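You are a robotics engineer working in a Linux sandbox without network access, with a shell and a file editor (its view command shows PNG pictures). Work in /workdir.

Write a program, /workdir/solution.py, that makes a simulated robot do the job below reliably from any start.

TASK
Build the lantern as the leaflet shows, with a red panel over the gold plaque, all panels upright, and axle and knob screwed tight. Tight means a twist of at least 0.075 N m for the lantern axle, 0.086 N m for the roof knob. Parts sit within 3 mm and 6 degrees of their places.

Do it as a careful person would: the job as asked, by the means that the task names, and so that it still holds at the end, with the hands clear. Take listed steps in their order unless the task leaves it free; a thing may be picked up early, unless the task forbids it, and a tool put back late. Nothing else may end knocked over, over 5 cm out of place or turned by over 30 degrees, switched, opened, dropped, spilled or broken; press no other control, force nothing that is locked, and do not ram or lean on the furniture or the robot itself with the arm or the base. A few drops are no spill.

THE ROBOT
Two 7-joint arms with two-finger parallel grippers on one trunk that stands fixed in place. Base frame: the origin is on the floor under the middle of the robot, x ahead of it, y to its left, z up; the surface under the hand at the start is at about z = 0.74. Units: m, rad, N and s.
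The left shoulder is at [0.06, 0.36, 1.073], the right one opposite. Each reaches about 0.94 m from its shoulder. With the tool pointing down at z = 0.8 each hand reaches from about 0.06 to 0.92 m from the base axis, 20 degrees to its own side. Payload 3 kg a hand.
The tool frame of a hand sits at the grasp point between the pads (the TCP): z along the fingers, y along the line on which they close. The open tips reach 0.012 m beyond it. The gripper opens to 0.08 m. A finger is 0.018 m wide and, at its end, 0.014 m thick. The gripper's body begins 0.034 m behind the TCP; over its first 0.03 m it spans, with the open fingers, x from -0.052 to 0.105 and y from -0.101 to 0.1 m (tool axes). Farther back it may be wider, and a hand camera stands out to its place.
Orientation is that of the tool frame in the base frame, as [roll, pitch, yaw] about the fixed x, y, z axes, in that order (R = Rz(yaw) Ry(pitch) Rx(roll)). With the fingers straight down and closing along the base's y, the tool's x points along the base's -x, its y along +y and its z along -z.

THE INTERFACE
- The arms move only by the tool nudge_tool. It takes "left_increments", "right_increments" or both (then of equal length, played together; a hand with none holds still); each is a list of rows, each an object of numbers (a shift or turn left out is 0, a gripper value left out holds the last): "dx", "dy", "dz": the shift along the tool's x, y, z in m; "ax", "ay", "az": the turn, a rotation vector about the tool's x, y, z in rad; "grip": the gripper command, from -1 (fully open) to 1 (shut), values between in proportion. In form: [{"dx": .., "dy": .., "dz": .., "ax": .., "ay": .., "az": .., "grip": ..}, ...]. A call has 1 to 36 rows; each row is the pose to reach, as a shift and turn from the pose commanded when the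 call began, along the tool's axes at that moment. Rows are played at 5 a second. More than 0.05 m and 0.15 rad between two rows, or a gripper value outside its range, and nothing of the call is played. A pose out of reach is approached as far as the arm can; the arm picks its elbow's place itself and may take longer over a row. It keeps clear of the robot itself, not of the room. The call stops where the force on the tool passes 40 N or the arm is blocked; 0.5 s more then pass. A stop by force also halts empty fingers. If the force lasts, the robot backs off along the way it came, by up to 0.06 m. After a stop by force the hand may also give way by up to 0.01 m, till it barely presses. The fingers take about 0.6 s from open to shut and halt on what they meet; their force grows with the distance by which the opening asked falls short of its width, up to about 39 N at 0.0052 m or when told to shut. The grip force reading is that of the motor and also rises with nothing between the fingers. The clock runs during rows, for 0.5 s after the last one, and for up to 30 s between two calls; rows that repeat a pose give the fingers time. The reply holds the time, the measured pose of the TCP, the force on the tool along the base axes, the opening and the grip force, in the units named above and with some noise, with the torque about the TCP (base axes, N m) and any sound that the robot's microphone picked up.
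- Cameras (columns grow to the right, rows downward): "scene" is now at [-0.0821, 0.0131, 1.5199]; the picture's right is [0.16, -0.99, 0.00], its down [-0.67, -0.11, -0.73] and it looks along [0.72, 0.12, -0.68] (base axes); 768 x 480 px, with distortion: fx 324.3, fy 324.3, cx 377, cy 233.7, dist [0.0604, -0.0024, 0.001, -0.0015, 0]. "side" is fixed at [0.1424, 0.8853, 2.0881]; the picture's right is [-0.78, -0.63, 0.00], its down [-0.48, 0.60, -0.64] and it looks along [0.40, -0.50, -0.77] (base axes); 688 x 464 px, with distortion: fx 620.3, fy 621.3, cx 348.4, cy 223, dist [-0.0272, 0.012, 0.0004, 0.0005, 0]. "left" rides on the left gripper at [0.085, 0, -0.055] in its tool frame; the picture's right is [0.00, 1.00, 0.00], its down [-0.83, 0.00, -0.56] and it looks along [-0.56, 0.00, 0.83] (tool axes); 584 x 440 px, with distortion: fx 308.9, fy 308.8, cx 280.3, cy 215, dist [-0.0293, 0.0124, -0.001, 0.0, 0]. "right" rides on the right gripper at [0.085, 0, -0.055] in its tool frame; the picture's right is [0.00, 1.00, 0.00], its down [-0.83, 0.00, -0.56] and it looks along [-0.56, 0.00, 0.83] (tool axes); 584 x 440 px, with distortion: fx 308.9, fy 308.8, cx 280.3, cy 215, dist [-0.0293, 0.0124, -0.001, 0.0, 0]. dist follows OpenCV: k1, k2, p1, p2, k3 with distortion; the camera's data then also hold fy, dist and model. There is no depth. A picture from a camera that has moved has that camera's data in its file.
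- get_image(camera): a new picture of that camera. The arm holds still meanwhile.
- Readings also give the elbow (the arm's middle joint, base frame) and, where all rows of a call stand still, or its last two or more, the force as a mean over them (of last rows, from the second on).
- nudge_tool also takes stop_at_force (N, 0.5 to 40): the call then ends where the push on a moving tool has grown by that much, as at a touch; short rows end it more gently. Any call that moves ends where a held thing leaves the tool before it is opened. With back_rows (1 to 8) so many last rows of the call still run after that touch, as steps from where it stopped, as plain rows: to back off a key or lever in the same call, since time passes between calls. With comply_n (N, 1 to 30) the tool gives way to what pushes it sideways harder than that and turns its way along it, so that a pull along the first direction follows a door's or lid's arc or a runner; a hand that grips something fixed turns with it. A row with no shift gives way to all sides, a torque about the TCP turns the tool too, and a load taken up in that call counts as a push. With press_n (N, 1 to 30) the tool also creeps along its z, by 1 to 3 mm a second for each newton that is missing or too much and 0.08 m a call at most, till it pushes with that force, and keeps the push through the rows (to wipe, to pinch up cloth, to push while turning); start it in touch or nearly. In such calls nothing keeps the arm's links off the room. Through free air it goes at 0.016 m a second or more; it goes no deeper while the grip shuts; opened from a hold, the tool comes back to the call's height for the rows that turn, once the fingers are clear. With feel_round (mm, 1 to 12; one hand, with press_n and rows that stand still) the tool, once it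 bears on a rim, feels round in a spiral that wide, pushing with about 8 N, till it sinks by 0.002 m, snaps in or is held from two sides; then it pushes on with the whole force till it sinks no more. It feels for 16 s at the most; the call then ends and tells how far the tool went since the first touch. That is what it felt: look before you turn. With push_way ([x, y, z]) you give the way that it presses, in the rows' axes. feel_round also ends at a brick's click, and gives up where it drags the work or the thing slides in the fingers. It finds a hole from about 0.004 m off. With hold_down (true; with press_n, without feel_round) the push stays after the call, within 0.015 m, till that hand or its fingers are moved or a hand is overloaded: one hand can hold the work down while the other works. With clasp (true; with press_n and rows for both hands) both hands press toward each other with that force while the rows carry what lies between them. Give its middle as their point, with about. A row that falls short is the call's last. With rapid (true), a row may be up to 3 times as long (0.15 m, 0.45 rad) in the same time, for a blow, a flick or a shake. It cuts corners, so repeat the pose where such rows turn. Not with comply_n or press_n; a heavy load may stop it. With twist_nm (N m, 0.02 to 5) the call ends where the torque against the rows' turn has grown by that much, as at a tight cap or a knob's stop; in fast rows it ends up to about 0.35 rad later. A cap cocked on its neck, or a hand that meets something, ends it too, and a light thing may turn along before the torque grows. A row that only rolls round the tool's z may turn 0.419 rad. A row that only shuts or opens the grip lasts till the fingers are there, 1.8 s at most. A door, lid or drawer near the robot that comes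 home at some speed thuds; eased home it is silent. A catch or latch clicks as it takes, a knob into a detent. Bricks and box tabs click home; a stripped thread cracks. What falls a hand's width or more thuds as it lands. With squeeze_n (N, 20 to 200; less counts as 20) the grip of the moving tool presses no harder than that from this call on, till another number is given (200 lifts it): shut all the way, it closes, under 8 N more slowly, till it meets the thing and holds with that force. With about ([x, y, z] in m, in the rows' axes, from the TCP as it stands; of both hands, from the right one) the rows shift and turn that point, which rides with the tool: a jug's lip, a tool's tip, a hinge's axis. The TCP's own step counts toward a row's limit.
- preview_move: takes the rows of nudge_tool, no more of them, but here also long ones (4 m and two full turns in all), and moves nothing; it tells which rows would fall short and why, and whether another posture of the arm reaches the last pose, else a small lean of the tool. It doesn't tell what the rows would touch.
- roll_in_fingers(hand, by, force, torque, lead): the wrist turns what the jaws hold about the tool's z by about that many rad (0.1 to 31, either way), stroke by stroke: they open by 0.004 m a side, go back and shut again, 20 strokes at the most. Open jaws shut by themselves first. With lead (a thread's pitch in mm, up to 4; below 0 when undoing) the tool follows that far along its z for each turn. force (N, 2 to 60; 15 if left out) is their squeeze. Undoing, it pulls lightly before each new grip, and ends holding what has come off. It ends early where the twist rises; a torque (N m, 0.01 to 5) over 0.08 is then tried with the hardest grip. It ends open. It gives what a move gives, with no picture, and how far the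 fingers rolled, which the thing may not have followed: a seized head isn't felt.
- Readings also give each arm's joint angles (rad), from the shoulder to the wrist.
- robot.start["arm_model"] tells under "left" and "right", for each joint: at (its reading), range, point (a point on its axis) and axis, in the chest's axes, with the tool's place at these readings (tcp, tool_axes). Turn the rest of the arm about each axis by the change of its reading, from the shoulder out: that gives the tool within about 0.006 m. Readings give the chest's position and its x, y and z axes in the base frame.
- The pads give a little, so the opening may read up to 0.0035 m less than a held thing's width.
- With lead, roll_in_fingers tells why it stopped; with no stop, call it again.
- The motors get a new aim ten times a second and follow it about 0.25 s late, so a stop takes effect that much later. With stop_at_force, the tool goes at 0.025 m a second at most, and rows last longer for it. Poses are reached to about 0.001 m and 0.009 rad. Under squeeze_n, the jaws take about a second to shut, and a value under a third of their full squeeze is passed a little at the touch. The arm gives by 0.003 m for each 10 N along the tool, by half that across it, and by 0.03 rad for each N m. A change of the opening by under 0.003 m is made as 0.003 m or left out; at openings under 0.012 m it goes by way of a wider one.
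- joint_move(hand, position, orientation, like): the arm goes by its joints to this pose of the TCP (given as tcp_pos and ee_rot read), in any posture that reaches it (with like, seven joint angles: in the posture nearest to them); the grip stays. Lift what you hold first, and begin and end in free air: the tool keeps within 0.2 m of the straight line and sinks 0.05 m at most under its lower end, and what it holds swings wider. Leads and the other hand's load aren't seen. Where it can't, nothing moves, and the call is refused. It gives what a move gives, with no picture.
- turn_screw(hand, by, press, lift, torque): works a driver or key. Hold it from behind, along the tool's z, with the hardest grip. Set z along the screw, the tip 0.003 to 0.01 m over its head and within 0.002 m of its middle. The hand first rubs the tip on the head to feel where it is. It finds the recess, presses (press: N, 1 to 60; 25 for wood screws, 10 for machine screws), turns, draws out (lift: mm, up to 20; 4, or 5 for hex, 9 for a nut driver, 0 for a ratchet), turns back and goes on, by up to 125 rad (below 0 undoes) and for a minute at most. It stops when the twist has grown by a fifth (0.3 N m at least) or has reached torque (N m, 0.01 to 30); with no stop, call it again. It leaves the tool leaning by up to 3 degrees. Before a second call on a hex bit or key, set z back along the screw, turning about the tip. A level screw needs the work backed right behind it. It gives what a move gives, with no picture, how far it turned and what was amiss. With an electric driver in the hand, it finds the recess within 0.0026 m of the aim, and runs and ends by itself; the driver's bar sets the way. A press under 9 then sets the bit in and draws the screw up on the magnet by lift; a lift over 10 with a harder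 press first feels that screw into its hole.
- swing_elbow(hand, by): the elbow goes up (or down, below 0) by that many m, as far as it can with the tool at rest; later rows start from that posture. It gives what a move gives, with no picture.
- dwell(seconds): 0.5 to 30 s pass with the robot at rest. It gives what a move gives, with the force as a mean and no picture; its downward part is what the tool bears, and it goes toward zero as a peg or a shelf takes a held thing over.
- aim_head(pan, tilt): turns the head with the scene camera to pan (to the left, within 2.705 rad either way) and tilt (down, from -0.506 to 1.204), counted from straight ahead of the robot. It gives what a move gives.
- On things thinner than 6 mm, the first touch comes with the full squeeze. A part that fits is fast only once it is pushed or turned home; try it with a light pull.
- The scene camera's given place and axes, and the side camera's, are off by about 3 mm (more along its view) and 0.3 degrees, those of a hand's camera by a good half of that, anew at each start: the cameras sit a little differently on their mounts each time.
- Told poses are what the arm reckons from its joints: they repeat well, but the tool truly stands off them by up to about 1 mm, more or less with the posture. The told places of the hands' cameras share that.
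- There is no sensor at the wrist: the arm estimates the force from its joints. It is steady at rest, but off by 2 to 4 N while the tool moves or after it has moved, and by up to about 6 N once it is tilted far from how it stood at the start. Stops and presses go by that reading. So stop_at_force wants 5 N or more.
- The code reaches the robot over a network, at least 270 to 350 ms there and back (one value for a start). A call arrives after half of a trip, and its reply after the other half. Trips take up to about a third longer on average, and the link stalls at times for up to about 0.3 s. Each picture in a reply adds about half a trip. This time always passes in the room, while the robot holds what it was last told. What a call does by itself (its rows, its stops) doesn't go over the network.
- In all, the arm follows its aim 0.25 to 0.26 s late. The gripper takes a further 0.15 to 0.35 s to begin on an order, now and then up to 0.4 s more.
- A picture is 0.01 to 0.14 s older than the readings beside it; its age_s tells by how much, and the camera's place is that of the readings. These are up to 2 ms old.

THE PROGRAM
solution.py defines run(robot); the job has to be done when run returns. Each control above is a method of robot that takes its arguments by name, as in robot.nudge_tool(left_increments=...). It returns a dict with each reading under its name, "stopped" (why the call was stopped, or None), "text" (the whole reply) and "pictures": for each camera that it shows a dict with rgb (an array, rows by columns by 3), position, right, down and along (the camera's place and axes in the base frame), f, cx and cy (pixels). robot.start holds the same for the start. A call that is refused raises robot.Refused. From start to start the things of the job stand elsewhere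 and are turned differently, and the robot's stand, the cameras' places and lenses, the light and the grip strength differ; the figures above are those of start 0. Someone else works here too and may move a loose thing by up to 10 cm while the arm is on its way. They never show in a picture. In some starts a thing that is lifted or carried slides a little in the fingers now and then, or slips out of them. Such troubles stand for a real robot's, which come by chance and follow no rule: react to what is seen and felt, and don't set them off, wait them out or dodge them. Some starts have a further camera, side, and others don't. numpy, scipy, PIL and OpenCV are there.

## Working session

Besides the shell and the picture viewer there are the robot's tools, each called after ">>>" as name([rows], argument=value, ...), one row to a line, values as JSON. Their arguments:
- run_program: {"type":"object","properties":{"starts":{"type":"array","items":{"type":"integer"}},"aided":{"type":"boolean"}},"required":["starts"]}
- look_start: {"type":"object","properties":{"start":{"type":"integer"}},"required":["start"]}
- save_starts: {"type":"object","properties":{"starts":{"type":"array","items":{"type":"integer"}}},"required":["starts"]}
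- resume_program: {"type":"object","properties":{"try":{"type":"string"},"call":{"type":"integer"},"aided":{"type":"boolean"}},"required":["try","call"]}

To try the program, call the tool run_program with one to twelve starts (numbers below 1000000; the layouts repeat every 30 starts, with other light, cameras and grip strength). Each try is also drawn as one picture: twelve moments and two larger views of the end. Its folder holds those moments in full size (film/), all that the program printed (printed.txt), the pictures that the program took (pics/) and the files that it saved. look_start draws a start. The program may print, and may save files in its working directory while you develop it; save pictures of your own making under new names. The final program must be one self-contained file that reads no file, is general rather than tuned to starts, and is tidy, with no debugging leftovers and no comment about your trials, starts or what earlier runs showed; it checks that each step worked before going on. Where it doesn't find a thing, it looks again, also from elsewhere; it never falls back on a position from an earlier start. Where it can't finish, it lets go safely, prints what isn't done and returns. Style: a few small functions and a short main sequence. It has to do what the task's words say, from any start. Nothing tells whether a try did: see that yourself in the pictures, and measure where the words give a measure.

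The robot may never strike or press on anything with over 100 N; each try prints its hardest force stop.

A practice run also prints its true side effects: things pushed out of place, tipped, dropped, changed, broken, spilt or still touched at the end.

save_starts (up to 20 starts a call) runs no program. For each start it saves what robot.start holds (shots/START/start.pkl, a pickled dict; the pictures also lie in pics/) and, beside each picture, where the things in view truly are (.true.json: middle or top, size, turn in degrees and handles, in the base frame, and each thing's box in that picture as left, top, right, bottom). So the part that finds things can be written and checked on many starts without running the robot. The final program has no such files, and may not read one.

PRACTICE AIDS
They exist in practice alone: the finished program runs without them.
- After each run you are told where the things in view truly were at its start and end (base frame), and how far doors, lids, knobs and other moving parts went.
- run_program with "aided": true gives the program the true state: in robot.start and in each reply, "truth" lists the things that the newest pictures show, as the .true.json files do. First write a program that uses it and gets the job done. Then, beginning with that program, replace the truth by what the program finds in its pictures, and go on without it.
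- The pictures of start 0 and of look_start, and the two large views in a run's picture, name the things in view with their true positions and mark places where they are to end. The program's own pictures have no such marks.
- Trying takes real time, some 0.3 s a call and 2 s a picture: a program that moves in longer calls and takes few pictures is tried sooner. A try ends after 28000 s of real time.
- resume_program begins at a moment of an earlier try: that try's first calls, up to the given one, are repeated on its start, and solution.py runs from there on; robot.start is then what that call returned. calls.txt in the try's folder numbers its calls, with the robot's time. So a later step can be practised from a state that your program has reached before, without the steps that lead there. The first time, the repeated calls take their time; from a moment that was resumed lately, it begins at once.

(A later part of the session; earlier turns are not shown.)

```bash
cd /workdir && wc -l src/*.py && cat src/a_head.py src/c_view.py src/d_models.py
```

```text
  111 src/a_head.py
   96 src/c_view.py
  149 src/d_models.py
  144 src/e_search.py
  182 src/f_hand.py
  187 src/g_scene.py
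  242 src/h_look.py
  250 src/i_handle.py
  138 src/j_steps.py
   83 src/k_main.py
   93 src/z_dev.py
 1675 total
"""Builds the stall lantern: axle, lamp, drum, posts, red and yellow panels, roof, knob."""
import copy
from contextlib import suppress
from functools import partial

import cv2
import numpy as np
from scipy.spatial.transform import Rotation

X, Y, Z = np.eye(3)
PI = np.pi


class Trouble(Exception):
    """A step can't be finished."""


class OutOfReach(Trouble):
    """No hand gets at a thing."""


def turn(vector):
    return Rotation.from_rotvec(vector).as_matrix()


def rotvec(matrix):
    return Rotation.from_matrix(matrix).as_rotvec()


def heading(angle):
    angle = np.asarray(angle, float)
    return np.stack([np.cos(angle), np.sin(angle), 0 * angle], -1)


def bearing(vector):
    return np.arctan2(vector[1], vector[0])


def wrap(angle, period=2 * PI):
    return (angle + period / 2) % period - period / 2


def norm(vector):
    return np.linalg.norm(vector, axis=-1)


def unit(vector):
    return vector / np.maximum(norm(vector), 1e-9)[..., None]


def at(point, z):
    return np.array([point[0], point[1], z])


class Pose:
    """A place p and axes R."""

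    def __init__(self, p, R=np.eye(3)):
        self.p, self.R = np.array(p, float), R

    def __matmul__(self, other):
        if isinstance(other, Pose):
            return Pose(self @ other.p, self.R @ other.R)
        return np.asarray(other) @ self.R.T + self.p

    def inverse(self):
        return Pose(-self.p @ self.R, self.R.T)

    def shifted(self, vector):
        return Pose(self.p + vector, self.R)

    @property
    def yaw(self):
        return bearing(self.R[:, 0])


class Grip(Pose):
    """The tool's pose in a part's frame, the width that the fingers meet there, and the grip's drawback."""

    def __init__(self, p, R, width, cost=0):
        super().__init__(p, R)
        self.width, self.cost, self.opening = width, cost, min(width + 0.018, 0.08)


def standing(point, yaw=0.0):
    return Pose(point, turn(yaw * Z))


def down(yaw, lean=0.0):
    """Axes of a tool that points down; at yaw 0 its camera is on the robot's side, and lean raises the camera."""
    return turn(yaw * Z) @ turn((PI + lean) * Y)


def tilt(axes):
    """The shortest turn that takes a tool from pointing down to these axes' z."""
    return unit(np.cross(axes[:, 2], Z)) * np.arccos(np.clip(-axes[2, 2], -1, 1))


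def between(first, last, part):
    return Pose(first.p + part * (last.p - first.p), first.R @ turn(part * rotvec(first.R.T @ last.R)))


TABLE = 0.74
SIXTHS = np.arange(6) * PI / 3
ROUND = np.arange(24) * PI / 12
SOCKET = 0.0853  # from the middle of the base
LEAD = 0.0015  # of both threads
FREE_AIR = 1.2
AXLE_TOP = 0.2095  # over the table, as are all heights on the lantern


# ---------------------------------------------------------------- pictures

class View:
    """A picture with its camera; colours are logarithms, so shade is an offset."""

    def __init__(self, picture, shift=(0, 0, 0)):
        self.camera = Pose(picture["position"], np.array([picture[k] for k in ("right", "down", "along")]).T)
        self.camera = self.camera @ Pose(shift)
        self.focal = np.array([picture["f"], picture.get("fy", picture["f"])])
        self.centre = np.array([picture["cx"], picture["cy"]])
        self.dist = picture.get("dist", np.zeros(5))
        self.colour = np.log(cv2.GaussianBlur(picture["rgb"].astype(np.float32), (0, 0), 0.7) + 12)
        self.free = np.ones(self.colour.shape[:2], np.float32)

    def project(self, points):
        local = self.camera.inverse() @ points
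        xy = np.clip(local[..., :2] / np.maximum(local[..., 2:], 1e-3), -1.6, 1.6)
        x, y, r2 = xy[..., 0], xy[..., 1], (xy ** 2).sum(-1)
        k1, k2, p1, p2, k3 = self.dist
        xy = xy * (1 + r2 * (k1 + r2 * (k2 + r2 * k3)))[..., None]
        xy += np.stack([2 * p1 * x * y + p2 * (r2 + 2 * x * x), p1 * (r2 + 2 * y * y) + 2 * p2 * x * y], -1)
        return xy * self.focal + self.centre

    def without(self, *bodies):
        """The same view, less what these convex bodies cover."""
        other = copy.copy(self)
        other.free = self.free.copy()
        for points in bodies:
            cv2.fillConvexPoly(other.free, cv2.convexHull(self.project(points).round().astype(np.int32)), 0)
        return other


def sample(image, pixels):
    pixels = pixels.astype(np.float32)
    return cv2.remap(image, pixels[..., 0], pixels[..., 1], cv2.INTER_LINEAR)


def find_edges(view, points, tangents, contrast, reach):
    """For points on a model's edges: the normal in the picture, the edge's offset along it, its strength.

    contrast weighs the three colours so that they rise toward the right of the tangent; zeros take any edge.
    """
    pixels = view.project(points)
    along = unit(view.project(points + 1e-4 * tangents) - pixels)
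    normal = along[:, ::-1] * [-1, 1]
    steps = np.arange(-reach - 1.5, reach + 1.6, 0.5)
    line = pixels[:, None] + steps[:, None] * normal[:, None]
    profile = sum(sample(view.colour, line + side * along[:, None]) for side in (-1, 0, 1)) / 3
    rise = (profile[:, 4:] - profile[:, :-4]) / 2
    rise = np.where(contrast.any(1)[:, None], np.einsum("nsc,nc->ns", rise, contrast), norm(rise) / 1.7)
    peak = (rise[:, 1:-1] >= rise[:, :-2]) & (rise[:, 1:-1] >= rise[:, 2:])
    merit = peak * np.sqrt(rise[:, 1:-1].clip(0)) * np.exp(-0.5 * (steps[3:-3] / reach) ** 2)
    best, rows = merit.argmax(1) + 1, np.arange(len(points))
    before, top, after = (rise[rows, best + k] for k in (-1, 0, 1))
    between = np.clip(0.25 * (before - after) / np.minimum(before - 2 * top + after, -1e-6), -0.5, 0.5)
    seen = sample(view.free, line[:, [0, len(steps) // 2, -1]]).min(1) > 0.99
    return normal, steps[2:-2][best] + between, np.clip(top / 0.06 - 0.3, 0, 1) * (merit.max(1) > 0) * seen, seen


def fit(views, shape, pose, spread, frame=None, start=0, reaches=(12, 8, 5, 3, 2, 2)):
    """Moves a thing till its shape's edges lie on the pictures' edges; gives its pose and the share that do.

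    spread is how far it may shift along and turn about the axes of frame.
    """
    frame, spread, value = frame or Pose(pose.p), np.array(spread, float), np.zeros(6) + start
    inner = frame.inverse() @ pose

    def moved(x):
        return frame @ Pose(x[:3] * spread[:3], turn(x[3:] * spread[3:])) @ inner

    for reach in reaches:
        now, near = moved(value), [moved(value + step) for step in np.eye(6) / 100]
        rows, hits, count = [], 0, 0
        for view in views:
            points, tangents, contrast = map(np.concatenate, zip(*shape(now.inverse() @ view.camera.p)))
            normal, gap, weight, seen = find_edges(view, now @ points, tangents @ now.R.T, contrast, reach)
            slopes = (view.project(np.array([other @ points for other in near])) - view.project(now @ points)) * 100
            rows.append(np.c_[(slopes * normal).sum(2).T, gap, weight])
            hits, count = hits + weight[abs(gap) < 1.2].sum(), count + seen.sum()
        rows = np.vstack(rows)
        slopes, gap, weight, step = rows[:, :6], rows[:, 6], rows[:, 7], np.zeros(6)
        for scale in (0.6, 0.4, 0.25, 0.2):
            trust = weight / (1 + ((gap - slopes @ step) / (scale * reach)) ** 2) ** 2 / 2
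            step = np.linalg.solve((slopes.T * trust) @ slopes + np.eye(6), (slopes.T * trust) @ gap - value)
        value = value + step
    return moved(value), hits / max(count, 0.4 * len(rows))


def best_fit(views, shape, pose, spread, frame=None):
    """The best of fits begun all over the spread."""
    starts = [np.zeros(6)] + [s * step for step, size in zip(np.eye(6), spread) for s in (1, -1) if size]
    tries = [fit(views, shape, pose, spread, frame, start) for start in starts]
    found, _ = max(tries, key=lambda result: result[1])
    return max(tries[0], fit(views, shape, found, spread, frame, reaches=(3, 2, 2)), key=lambda result: result[1])


# ---------------------------------------------------------------- shapes: the edges that a camera at eye sees

LIGHTER, BLUER, REDDER, ANY = np.ones(3) / 3, np.array([-0.6, 0, 0.6]), np.array([0.6, -0.6, 0]), np.zeros(3)
GOLDEN = np.array([0, 0.6, -0.6])


def edge(first, last, count, contrast=ANY):
    """Samples of a straight edge: points, tangents and contrast."""
    first, last = np.array(first, float), np.array(last, float)
    points = first + ((np.arange(count) + 1) / (count + 1))[:, None] * (last - first)
    return points, np.tile(unit(last - first), (count, 1)), np.tile(contrast, (count, 1))


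def arc(radius, z, count, contrast=ANY, first=0.0, last=2 * PI):
    """Samples of a level circle; seen from above, contrast rises outward."""
    angle = first + (np.arange(count) + 0.5) / count * (last - first)
    return radius * heading(angle) + z * Z, heading(angle + PI / 2), np.tile(contrast, (count, 1))


def ring(radius, z, sides=16, first=0.0):
    return radius * heading(first + np.arange(sides) * 2 * PI / sides) + z * Z


def outline(corners, count, contrast=ANY):
    return [edge(a, b, count, contrast) for a, b in zip(corners, np.roll(corners, -1, 0))]


def half_seen(eye, radius):
    return np.arccos(min(radius / norm(eye[:2]), 1))


def flanks(eye, radius, low, high, count, contrast=ANY):
    """The two outlines of an upright cylinder."""
    left, right = (radius * heading(bearing(eye) + s * half_seen(eye, radius)) for s in (-1, 1))
    return [edge(left + high * Z, left + low * Z, count, contrast), edge(right + low * Z, right + high * Z, count, contrast)]


def near_rim(eye, radius, z, count, contrast=ANY):
    return arc(radius, z, count, contrast, bearing(eye) - half_seen(eye, radius), bearing(eye) + half_seen(eye, radius))


def far_rim(eye, radius, z, count, contrast=ANY):
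    return arc(radius, z, count, contrast, bearing(eye) + half_seen(eye, radius), bearing(eye) - half_seen(eye, radius) + 2 * PI)


def silhouette(eye, points, spacing, contrast):
    """The outline of the convex body that these points span."""
    ahead = unit(points.mean(0) - eye)
    right = unit(np.cross(ahead, (0.3, 0.5, 0.8)))
    rays = points - eye
    flat = np.c_[rays @ right, rays @ np.cross(ahead, right)] / (rays @ ahead)[:, None]
    corners = points[cv2.convexHull(flat.astype(np.float32), clockwise=True, returnPoints=False)[:, 0]]
    return [edge(a, b, 1 + int(norm(b - a) / spacing), contrast) for a, b in zip(corners, np.roll(corners, -1, 0))]


def box(x, y, low, high):
    return np.array([(a * x, b * y, z) for z in (low, high) for a, b in ((1, 1), (-1, 1), (-1, -1), (1, -1))])


def base_shape(eye):
    sockets = [outline(ring(0.0102, 0.022, 3, a) + SOCKET * heading(a), 3, LIGHTER) for a in SIXTHS]
    return sum(sockets, outline(ring(0.1097, 0.022, 6), 12, BLUER))


def axle_shape(eye):
    shoulder = [arc(0.0068, 0.041, 4, ANY, bearing(eye) + first, bearing(eye) + first + 0.75) for first in (1.6, -2.35)]
    return shoulder + flanks(eye, 0.0068, 0.012, 0.04, 4) + tip_shape(eye, 0.045)


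def lamp_shape(eye):
    return flanks(eye, 0.027, 0, 0.02, 5) + [near_rim(eye, 0.027, 0, 16), far_rim(eye, 0.027, 0.0203, 20),
                                             near_rim(eye, 0.027, 0.0203, 10), arc(0.0075, 0.0203, 12, LIGHTER)]


def drum_shape(eye):
    bands = [near_rim(eye, 0.0287, z, 14, s * GOLDEN) for z, s in ((0, -1), (0.005, 1), (0.0644, -1), (0.07, 1))]
    return bands + flanks(eye, 0.0287, 0.005, 0.064, 10) + [far_rim(eye, 0.0287, 0.07, 14)]


def post_shape(eye):
    parts = flanks(eye, 0.0116, 0.014, 0.13, 24, LIGHTER) + [near_rim(eye, 0.0116, 0.012, 8, LIGHTER)]
    from_above = eye[2] > 0.139 + 0.2 * norm(eye[:2])
    for groove in SIXTHS[::2]:
        ends, inner = (groove + 0.45, groove + 1.644), 0.0054 * heading(groove + PI / 3) + 0.139 * Z
        if from_above:
            parts += [arc(0.0108, 0.139, 5, ANY, *ends)] + [edge(inner, at(0.0108 * heading(a), 0.139), 3) for a in ends]
        for s in (1, -1):
            lip = 0.0116 * heading(groove + s * 0.244)
            if unit(eye[:2]) @ unit(lip[:2]) > 0.4:
                parts.append(edge(lip + 0.014 * Z, lip + 0.127 * Z, 12, s * LIGHTER))
    if not from_above:
        tenon = np.vstack([ring(0.0066, 0, 3), ring(0.0098, 0.002, 3), ring(0.0098, 0.012, 3)])
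        parts += silhouette(eye, tenon, 0.0015, ANY) + flanks(eye, 0.0116, 0.128, 0.138, 8, LIGHTER)
    return parts


def panel_shape(eye, contrast):
    corners = box(0.0375, 0.0025, 0, 0.123)
    ends = [edge(corners[4], corners[7], 4), edge(corners[5], corners[6], 4)]
    return silhouette(eye, corners, 0.004, contrast) + [ends[int(eye[0] < 0)]]


def panel_top_shape(eye):
    return [edge((-0.03, y, 0.123), (0.03, y, 0.123), 20) for y in (-0.0025, 0.0025)]


def roof_shape(eye):
    ribs = [edge(at(0.025 * heading(a), 0.033) + side, at(0.1 * heading(a), 0.0163) + side, 8, -s * REDDER)
            for a in SIXTHS for s in (1, -1) for side in [s * 0.0019 * heading(a + PI / 2)]]
    return ribs + outline(ring(0.1117, 0.0127, 6), 12, -REDDER) + [arc(0.0042, 0.055, 10, LIGHTER), arc(0.015, 0.055, 20)]


KNOB_BODY = np.vstack([ring(r, z, 24) for r, z in ((0.0122, 0), (0.0122, 0.0206), (0.0085, 0.0278), (0.0024, 0.033))])


def knob_shape(eye):
    return silhouette(eye, KNOB_BODY, 0.004, -GOLDEN)


def block_shape(eye):
    return outline(box(0.056, 0.1335, 0.02, 0.02)[:4], 20, BLUER)


def comb_shape(eye):
    return silhouette(eye, box(0.1, 0.069, 0, 0.008), 0.008, BLUER)


def tip_shape(eye, low):
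    """The axle from this height up."""
    return flanks(eye, 0.00375, low, 0.185, 16) + [arc(0.0031, 0.1873, 12)] + [near_rim(eye, 0.00375, 0.17, 14, -LIGHTER)] * (low < 0.17)


def group(*members):
    """One shape made of several, each given with its pose."""
    return lambda eye: [(pose @ points, tangents @ pose.R.T, contrast) for shape, pose in members
                        for points, tangents, contrast in shape(pose.inverse() @ eye)]


def pads_shape(eye):
    """The dark pads of the open fingers, in the tool frame."""
    parts = []
    for s in (1, -1):
        parts += [edge((0.0085, s * 0.0495, 0.0096), (0.0085, s * 0.0495, -0.0058), 16, -s * LIGHTER),
                  edge((0.0085, s * 0.0481, -0.0058), (-0.0081, s * 0.0481, -0.0058), 14, -s * LIGHTER),
                  edge((0.0085, s * 0.042, 0.0096), (0.0085, s * 0.0495, 0.0096), 8, -s * LIGHTER),
                  edge((-0.0081, s * 0.0481, -0.0058), (-0.0081, s * 0.042, -0.0058), 8, -s * LIGHTER)]
    return parts
```

```bash
cd /workdir && cat src/e_search.py src/f_hand.py
```

```text
# ---------------------------------------------------------------- finding things by their colours

# red less green, blue less green and green, all counted from the table's colour, and how much each varies
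COLOURS = dict(table=((0, 0, -0.15), (0.055, 0.055, 0.22)), white=((0.16, -0.13, 0.25), (0.06, 0.06, 0.25)),
               wood=((0.55, -0.21, -1.35), (0.19, 0.11, 0.55)), red=((1.15, -0.2, -1.1), (0.27, 0.12, 0.6)),
               tan=((0.36, -0.47, -0.45), (0.09, 0.09, 0.45)), gold=((0.36, -0.92, -0.4), (0.14, 0.22, 0.55)),
               teal=((-0.4, -0.2, -0.6), (0.16, 0.12, 0.5)))
CELL = 0.004
GRID = np.stack(np.meshgrid(np.arange(0.3, 1.25, CELL), np.arange(-0.85, 0.85, CELL), [0], indexing="ij"), -1)[:, :, 0]


def classify(view):
    """For each of the colours, the pixels that have it."""
    pixels = view.project(GRID[50:175:2, 30:-30:2] + TABLE * Z)
    seen = sample(view.colour, pixels)[sample(view.free, pixels) > 0.99]
    blue = seen @ BLUER
    red, green, blue = cv2.split(view.colour - np.median(seen[blue > np.percentile(blue, 90) - 0.12], 0).astype(np.float32))
    tone = np.dstack([red - green, blue - green, green])
    gaps = np.array([norm((tone - middle) / spread) for middle, spread in COLOURS.values()])
    return {name: ((gap <= gaps.min(0)) & (gap < 3.5)) * view.free for name, gap in zip(COLOURS, gaps)}


class Map:
    """What colours several views give to the points over the table."""

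    def __init__(self, views):
        self.views, self.classes, self.layers = views, [classify(view) for view in views], {}

    def hide(self, bodies):
        self.views, self.layers = [view.without(*bodies) for view in self.views], {}

    def look_up(self, colour, points):
        """For each view, whether the points show the colour, and its say in that."""
        pixels = [view.project(points) for view in self.views]
        say = [sample(view.free, p) / (0.05 + norm(points - view.camera.p) ** 2) for view, p in zip(self.views, pixels)]
        return np.array([sample(classes[colour], p) for classes, p in zip(self.classes, pixels)]), np.array(say)

    def share(self, colour, points):
        shows, say = self.look_up(colour, points)
        return (shows * say).sum(0) / (say.sum(0) + 0.05)

    def layer(self, colour, z):
        if (colour, z) not in self.layers:
            self.layers[colour, z] = np.pad(self.share(colour, GRID + z * Z), 80).astype(np.float32)
        return self.layers[colour, z]

    def search(self, probes, yaws, allowed=1):
        """The pose on the table at which the probes (colour, points, weight) agree best, and how well."""
        best, (rows, columns) = (-1, None), GRID.shape[:2]
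        for yaw in yaws:
            score = np.zeros((rows, columns), np.float32)
            for colour, points, weight in probes:
                cells = ((standing((0, 0, 0), yaw) @ points)[:, :2] / CELL).round().astype(int) + 80
                for (i, j), z in zip(cells, points[:, 2]):
                    score += self.layer(colour, TABLE + z)[i:i + rows, j:j + columns] * np.float32(weight / len(points))
            score = cv2.GaussianBlur(score, (0, 0), 0.8) * allowed
            if score.max() > best[0]:
                best = score.max(), standing(GRID.reshape(-1, 3)[score.argmax()] + TABLE * Z, yaw)
        return best[1], best[0]


def lattice(xs, ys, zs):
    return np.array([(x, y, z) for x in xs for y in ys for z in zs], float)


def rim(x, y, z):
    return np.array([(a * x, b * y, z) for a in np.linspace(-1, 1, 5) for b in np.linspace(-1, 1, 5) if max(abs(a), abs(b)) == 1])


def hexagon(radius, z):
    return np.vstack([ring(radius, z, 6), ring(radius * 0.866, z, 6, PI / 6)])


POST_SLOTS = lattice((-0.033, 0.033), (-0.0425, 0.0325, 0.1075), [0.008])
AXLE_SLOT = np.array([-0.0225, -0.1075, 0.02])
RED_SLOTS, YELLOW_SLOTS = (lattice([x], (-0.052, 0, 0.052), [0.008]) for x in (-0.055, 0.055))
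CIRCLE, SIXTH = np.arange(72) * PI / 36, np.arange(12) * PI / 36
LOOKS = dict(  # probes, the yaws to try, the least agreement
    base=([("wood", np.vstack([hexagon(0.1, 0.02), hexagon(0.06, 0.02)]), 0.6), ("table", hexagon(0.13, 0.02), 0.4)], SIXTH, 0.7),
    roof=([("red", np.vstack([ring(0.088, 0.02, 6, PI / 6), ring(0.098, 0.02, 6, 0.12), ring(0.05, 0.02, 6, PI / 6)]), 0.6),
           ("table", hexagon(0.128, 0.02), 0.4)], SIXTH, 0.6),
    block=([("tan", rim(0.048, 0.125, 0.02), 0.57), ("table", rim(0.068, 0.146, 0.02), 0.43)], CIRCLE, 0.65),
    comb=([("tan", rim(0.094, 0.062, 0.02), 0.4), ("table", rim(0.115, 0.085, 0.02), 0.6)], CIRCLE, 0.5),
    leaflet=([("white", np.vstack([lattice([z / 2], np.linspace(-0.2, 0.2, 9), [z]) for z in (0.02, 0.125)]), 0.4),
              ("table", lattice([-0.02], np.linspace(-0.2, 0.2, 9), [0]), 0.3),
              ("table", lattice((0.02, 0.05), (-0.25, 0.25), [0]), 0.3)], np.arange(-2, 3) * PI / 36, 0.5),
    drum=([("teal", ring(0.022, 0.035, 8), 0.4), ("gold", ring(0.017, 0.07, 12), 0.3), ("teal", ring(0.02, 0.07, 12), 0.3)], [0], 0.35),
    lamp=([("white", ring(0.019, 0.02, 12), 0.6), ("table", ring(0.042, 0.02, 12), 0.4)], [0], 0.68),
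    knob=([("gold", ring(0.005, 0.02, 6), 0.6), ("table", ring(0.028, 0.02, 12), 0.4)], [0], 0.6))


def plain_mark(colour, chart, pose):
    """A panel is plain at its top and has a wavy band at its foot."""
    return chart.share(colour, (pose @ lattice(np.linspace(-0.024, 0.024, 9), [0], [0.111]))[None]).mean()


def vanes_mark(chart, pose):
    """The drum has vanes at its top and is plain at its foot."""
    shows, say = chart.look_up("teal", (pose @ ring(0.017, 0.07))[None])
    facing = [(pose.inverse() @ view.camera.p)[2] > 0.09 for view in chart.views]
    return 2 * ((0.55 - shows) * say)[facing].sum() / (say.sum() + 0.05)


def blotches(view, colour):
    """The pixels of a colour with the print that it encloses; steel, which mirrors the table, shows as thin lines."""
    if colour == "steel":
        grey = (45 * view.colour.mean(2)).astype(np.uint8)
        return (cv2.absdiff(grey, cv2.medianBlur(grey, 2 * int(4 / (view.camera.p[2] - TABLE)) + 1)) > 3) * view.free
    shows = classify(view)[colour].astype(np.uint8)
    return cv2.drawContours(shows, cv2.findContours(shows, cv2.RETR_EXTERNAL, cv2.CHAIN_APPROX_SIMPLE)[0], -1, 1, -1)


def covered(clues, pixels):
    """The sum of the clues within the outline of these pixels."""
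    corners = cv2.convexHull(pixels.round().astype(np.int32))
    low, high = corners.min((0, 1)).clip(0), corners.max((0, 1)).clip(0) + 1
    patch = clues[low[1]:high[1], low[0]:high[0]]
    return patch[cv2.fillConvexPoly(np.zeros(patch.shape, np.uint8), corners - low, 1) > 0].sum() if patch.size else 0


def hunt(views, clues, part, places):
    """The pose near one of these places at which a part's outline covers the most clues, by random trial."""
    dice, points = np.random.default_rng(0), np.vstack(part.bodies) - part.middle

    def score(p, turns):
        bodies = p[:, None] + points @ turns.transpose(0, 2, 1)
        shows = [[covered(clue, pixels) for pixels in view.project(bodies)] for view, clue in zip(views, clues)]
        float_height = bodies[..., 2].min(1) - TABLE
        return [view.camera.p[2] - TABLE for view in views] @ np.array(shows) - 1e3 * np.maximum(float_height, -100 * float_height)
    turns = turn(dice.uniform(0, 2 * PI, (2000, 1)) * Z) @ turn(PI / 2 * np.array([X, Y, X, 0 * Z] * 500))
    p = places[dice.integers(len(places), size=2000)] + dice.normal(0, 0.015, (2000, 3))
    p[:, 2] = TABLE - (points @ turns.transpose(0, 2, 1))[..., 2].min(1) + dice.exponential(0.01, 2000)
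    scores = score(p, turns)
    for size, count in zip(np.geomspace(1, 0.05, 30), np.geomspace(60, 4, 30).astype(int)):
        parents = np.argsort(-scores)[:count].repeat(400 // count)
        jumps = dice.normal(0, size, (len(parents), 6)) * dice.uniform(0.1, 1, (len(parents), 1))
        jumps[::400 // count] = 0
        p, turns = p[parents] + 0.012 * jumps[:, :3], turn(0.3 * jumps[:, 3:]) @ turns[parents]
        scores = score(p, turns)
        best = scores.reshape(count, -1).argmax(1) + 400 // count * np.arange(count)
        p, turns, scores = p[best], turns[best], scores[best]
    return Pose(p[scores.argmax()], turns[scores.argmax()]) @ Pose(-part.middle)


# ---------------------------------------------------------------- a hand

def finger(opening, side):
    corners = ((0.009, 0, 0.012), (0.009, 0.014, 0.012), (0.011, 0, -0.036), (0.011, 0.028, -0.036))
    return np.array([(s * x, side * (opening / 2 + y), z) for s in (1, -1) for x, y, z in corners])


BALL = np.vstack([ring(np.sin(a), -np.cos(a), 1 + int(20 * np.sin(a))) for a in np.linspace(0, 1.8, 7)])
GRIPPER = np.vstack([lattice(np.linspace(-0.02, 0.02, 4), np.linspace(-0.1, 0.1, 16), [-0.036]),
                     lattice((-0.03, 0.03), np.linspace(-0.1, 0.1, 14), (-0.055, -0.08, -0.11)),
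                     lattice((-0.052, -0.04), (-0.016, 0, 0.016), (-0.046, -0.066, -0.086)),
                     [(x, y, z) for y in (-0.0125, 0, 0.0125) for x, z in
                      ((0.09, -0.052), (0.107, -0.072), (0.073, -0.063), (0.058, -0.075), (0.043, -0.085))]])


class Hand:
    def __init__(self, robot, name):
        self.robot, self.name, self.side = robot, name, 1 if name == "left" else -1
        self.shoulder = np.array([0.06, 0.36 * self.side, 1.073])
        self.aside = Pose((0.42, 0.5 * self.side, 1.12), down(0))
        self.held = self.hold = self.grip = None  # the part in the fingers, its pose in the tool frame, the grip on it
        self.read(robot.start)
        self.aim, self.failed_aims = self.pose, []
        view = View(robot.start["pictures"][name])
        self.mount = self.pose.inverse() @ view.camera
        pads, _ = best_fit([view], pads_shape, self.pose, [0.003] * 3 + [0] * 3, self.pose)
        self.camera_error = (self.pose.p - pads.p) @ view.camera.R

    def read(self, reply):
        self.pose = Pose(reply[self.name + "_tcp_pos"], Rotation.from_euler("xyz", reply[self.name + "_ee_rot"]).as_matrix())
        self.opening = reply[self.name + "_opening"]
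        self.angles = list(reply[self.name + "_joint angles"])
        return reply

    def look(self):
        picture = self.robot.get_image(camera=self.name)["pictures"][self.name]
        self.pose = View(picture).camera @ self.mount.inverse()
        return View(picture, self.camera_error)

    @property
    def bodies(self):
        """The fingers, the gripper's body and the camera, in the tool frame."""
        return [finger(self.opening, 1), finger(self.opening, -1),
                box(0.025, 0.1, -0.036, -0.15), box(0.052, 0.04, -0.046, -0.2), box(0.054, 0.014, -0.05, -0.09) + 0.054 * X]

    def hiding(self):
        """The bodies that ride in front of the hand's camera."""
        return [self.pose @ body for body in self.bodies[:2] + ([self.hold @ b for b in self.held.bodies] if self.held else [])]

    def twist(self, tool, near=None):
        """How far the wrist is turned at this pose of the tool."""
        near = -self.side * PI / 4 if near is None else near
        return near + wrap(bearing(tool.R[:, 1]) - PI / 2 - bearing(tool.p - self.shoulder) - near)

    def joints(self, tool):
        """The places of the last two joints."""
        last = tool @ (0, 0, -0.207)
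        outward = np.cross(np.cross(tool.R[:, 2], last - self.shoulder), tool.R[:, 2])
        return last, last - 0.088 * unit(outward)

    def stretch(self, tool):
        return norm(self.joints(tool)[1] - self.shoulder)

    def bend(self, tool):
        """The sine of the wrist's bend toward the robot; it bends only a little the other way."""
        line = self.joints(tool)[1] - self.shoulder
        upper, fore, length = 0.3266, 0.3928, norm(line)
        pitch = np.arccos(line[2] / length) + np.arccos(min((length ** 2 + fore ** 2 - upper ** 2) / (2 * length * fore), 1)) + 0.212
        return tool.R[:, 2] @ (np.cos(pitch) * heading(bearing(line)) - np.sin(pitch) * Z)

    def wrist(self, tool):
        """Points on the underside of the wrist."""
        last, before = self.joints(tool)
        forearm = before + 0.09 * unit(self.shoulder + 0.3 * Z - before)
        balls = (tool @ (0, 0, -0.14), 0.05), (last, 0.062), (before, 0.068), (forearm, 0.068)
        return np.vstack([middle + radius * BALL for middle, radius in balls])

    def body(self, tool, opening):
        """Points on the underside of the gripper and the wrist."""
        fingers = np.vstack([finger(opening, side) for side in (1, -1)])
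        fingers = np.vstack([fingers, (fingers + np.roll(fingers, 2, 0))[2::4] / 2, (fingers[1::4] + fingers[3::4]) / 2])
        return np.vstack([tool @ fingers, tool @ GRIPPER, self.wrist(tool)])

    def failure(self, what):
        """Notes that the last aim was a bad one."""
        self.failed_aims.append(self.aim)
        return Trouble(f"the {self.name} hand {what}")

    def nudge(self, rows, **options):
        reply = self.read(self.robot.nudge_tool(**{self.name + "_increments": rows}, **options))
        stopped = reply["stopped"] or ""
        if self.held and (self.opening < self.grip.width / 2 or "left the tool" in stopped):
            raise Trouble(f"the {self.held.name} has slipped out of the fingers")
        if stopped and not ("press_n" in options or "stop_at_force" in options and "changed by" in stopped):
            raise self.failure(stopped)
        return stopped

    def move(self, *poses, opening=None, pace=0.045, **options):
        """Goes through these poses of the tool; tells why it stopped short, if it did."""
        poses, grip = list(poses), {} if opening is None else {"grip": float(1 - min(opening, 0.08) / 0.04)}
        self.aim = poses[-1]
        for _ in range(6):
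            rows, last = [], self.pose
            while poses and len(rows) < 35:
                count = int(max(norm(poses[0].p - last.p) / pace, norm(rotvec(last.R.T @ poses[0].R)) / 0.135)) + 1
                last = between(last, poses[0], 1 / count)
                step = self.pose.inverse() @ last
                rows.append(dict(zip(("dx", "dy", "dz", "ax", "ay", "az"), np.r_[step.p, rotvec(step.R)].tolist()), **grip))
                if count == 1:
                    poses.pop(0)
                if norm(rotvec(step.R)) > 2.9:
                    break
            stopped = self.nudge(rows, **options)
            if stopped or not poses:
                return stopped
        raise self.failure("doesn't get on")

    def touch(self, goal, force=6):
        """Creeps toward goal; tells if it met something."""
        return self.move(goal, pace=0.0025, stop_at_force=force)

    def way_to(self, goal, count, detour=0.0):
        """Poses from here to goal, with the wrist turning within its range; detour bends the way to one side."""
        swing = (self.twist(goal) + bearing(goal.p - self.shoulder)
                 - self.twist(self.pose, self.side * self.angles[6]) - bearing(self.pose.p - self.shoulder))
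        way, first, last = goal.p - self.pose.p, tilt(self.pose.R), tilt(goal.R)
        return [Pose(self.pose.p + part * way + np.sin(PI * part) * detour * np.cross(Z, way),
                     turn(first + part * (last - first)) @ turn(part * swing * Z) @ turn(-first) @ self.pose.R)
                for part in np.linspace(0, 1, count)]

    def is_at(self, goal):
        return norm(self.pose.p - goal.p) < 0.015 and norm(rotvec(self.pose.R.T @ goal.R)) < 0.1

    def swing_over(self, goal):
        """Rises to free air and goes by the joints to an easy posture over goal."""
        start, end = (self.within_reach(Pose(at(pose.p, max(pose.p[2], FREE_AIR)), pose.R)) for pose in (self.pose, goal))
        self.move(start)
        easy = [-self.side * bearing(goal.p - self.shoulder), 0, 0, 1.8, 0, 1.1, self.side * self.twist(goal)]
        with suppress(self.robot.Refused):
            self.read(self.robot.joint_move(hand=self.name, position=end.p.tolist(), like=[float(angle) for angle in easy],
                                            orientation=Rotation.from_matrix(end.R).as_euler("xyz").tolist()))

    def follow(self, way, goal, cramp=2.2, **options):
        """Rises to the way, follows it and goes down to goal; an arm that sticks or winds up beyond cramp is unwound."""
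        way = [self.within_reach(pose) for pose in way]
        clear = [self.pose.shifted(0.025 * Z)] if way[0].p[2] > self.pose.p[2] + 0.03 else []
        self.move(*clear, *way, goal, **options)
        if not self.is_at(goal) or max(map(abs, self.angles[0:5:2])) > cramp:
            self.swing_over(goal)
            self.move(way[-1], way[-1], goal, **options)
        if not self.is_at(goal):
            raise self.failure(f"doesn't reach {goal.p.round(2)}")

    def travel(self, goal, height, **options):
        self.follow([Pose(at(pose.p, max(height, pose.p[2])), pose.R) for pose in self.way_to(goal, 4)], goal, **options)

    def go_aside(self):
        self.travel(self.aside, self.aside.p[2], cramp=1)

    def within_reach(self, tool):
        while self.stretch(tool) > 0.714:
            tool = tool.shifted(0.002 * unit(at(self.shoulder - tool.p, 0)))
        return tool

    def settle(self, tool, slack, point=(0, 0, 0)):
        """Brings a point of the tool frame to just where this pose puts it."""
        for _ in range(3):
            if norm((self.pose @ point - tool @ point) * (1, 1, 0.3)) > slack or norm(rotvec(self.pose.R.T @ tool.R)) > 0.015:
                self.move(tool)

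    def open(self, opening):
        self.held = None
        self.nudge([{"grip": float(1 - min(opening, 0.08) / 0.04)}])

    def shut(self, force=200):
        self.nudge([{"grip": 1.0}], squeeze_n=force)

    def carrying(self, pose):
        """The pose of the tool that has the held part at this pose."""
        return pose @ self.hold.inverse()
```

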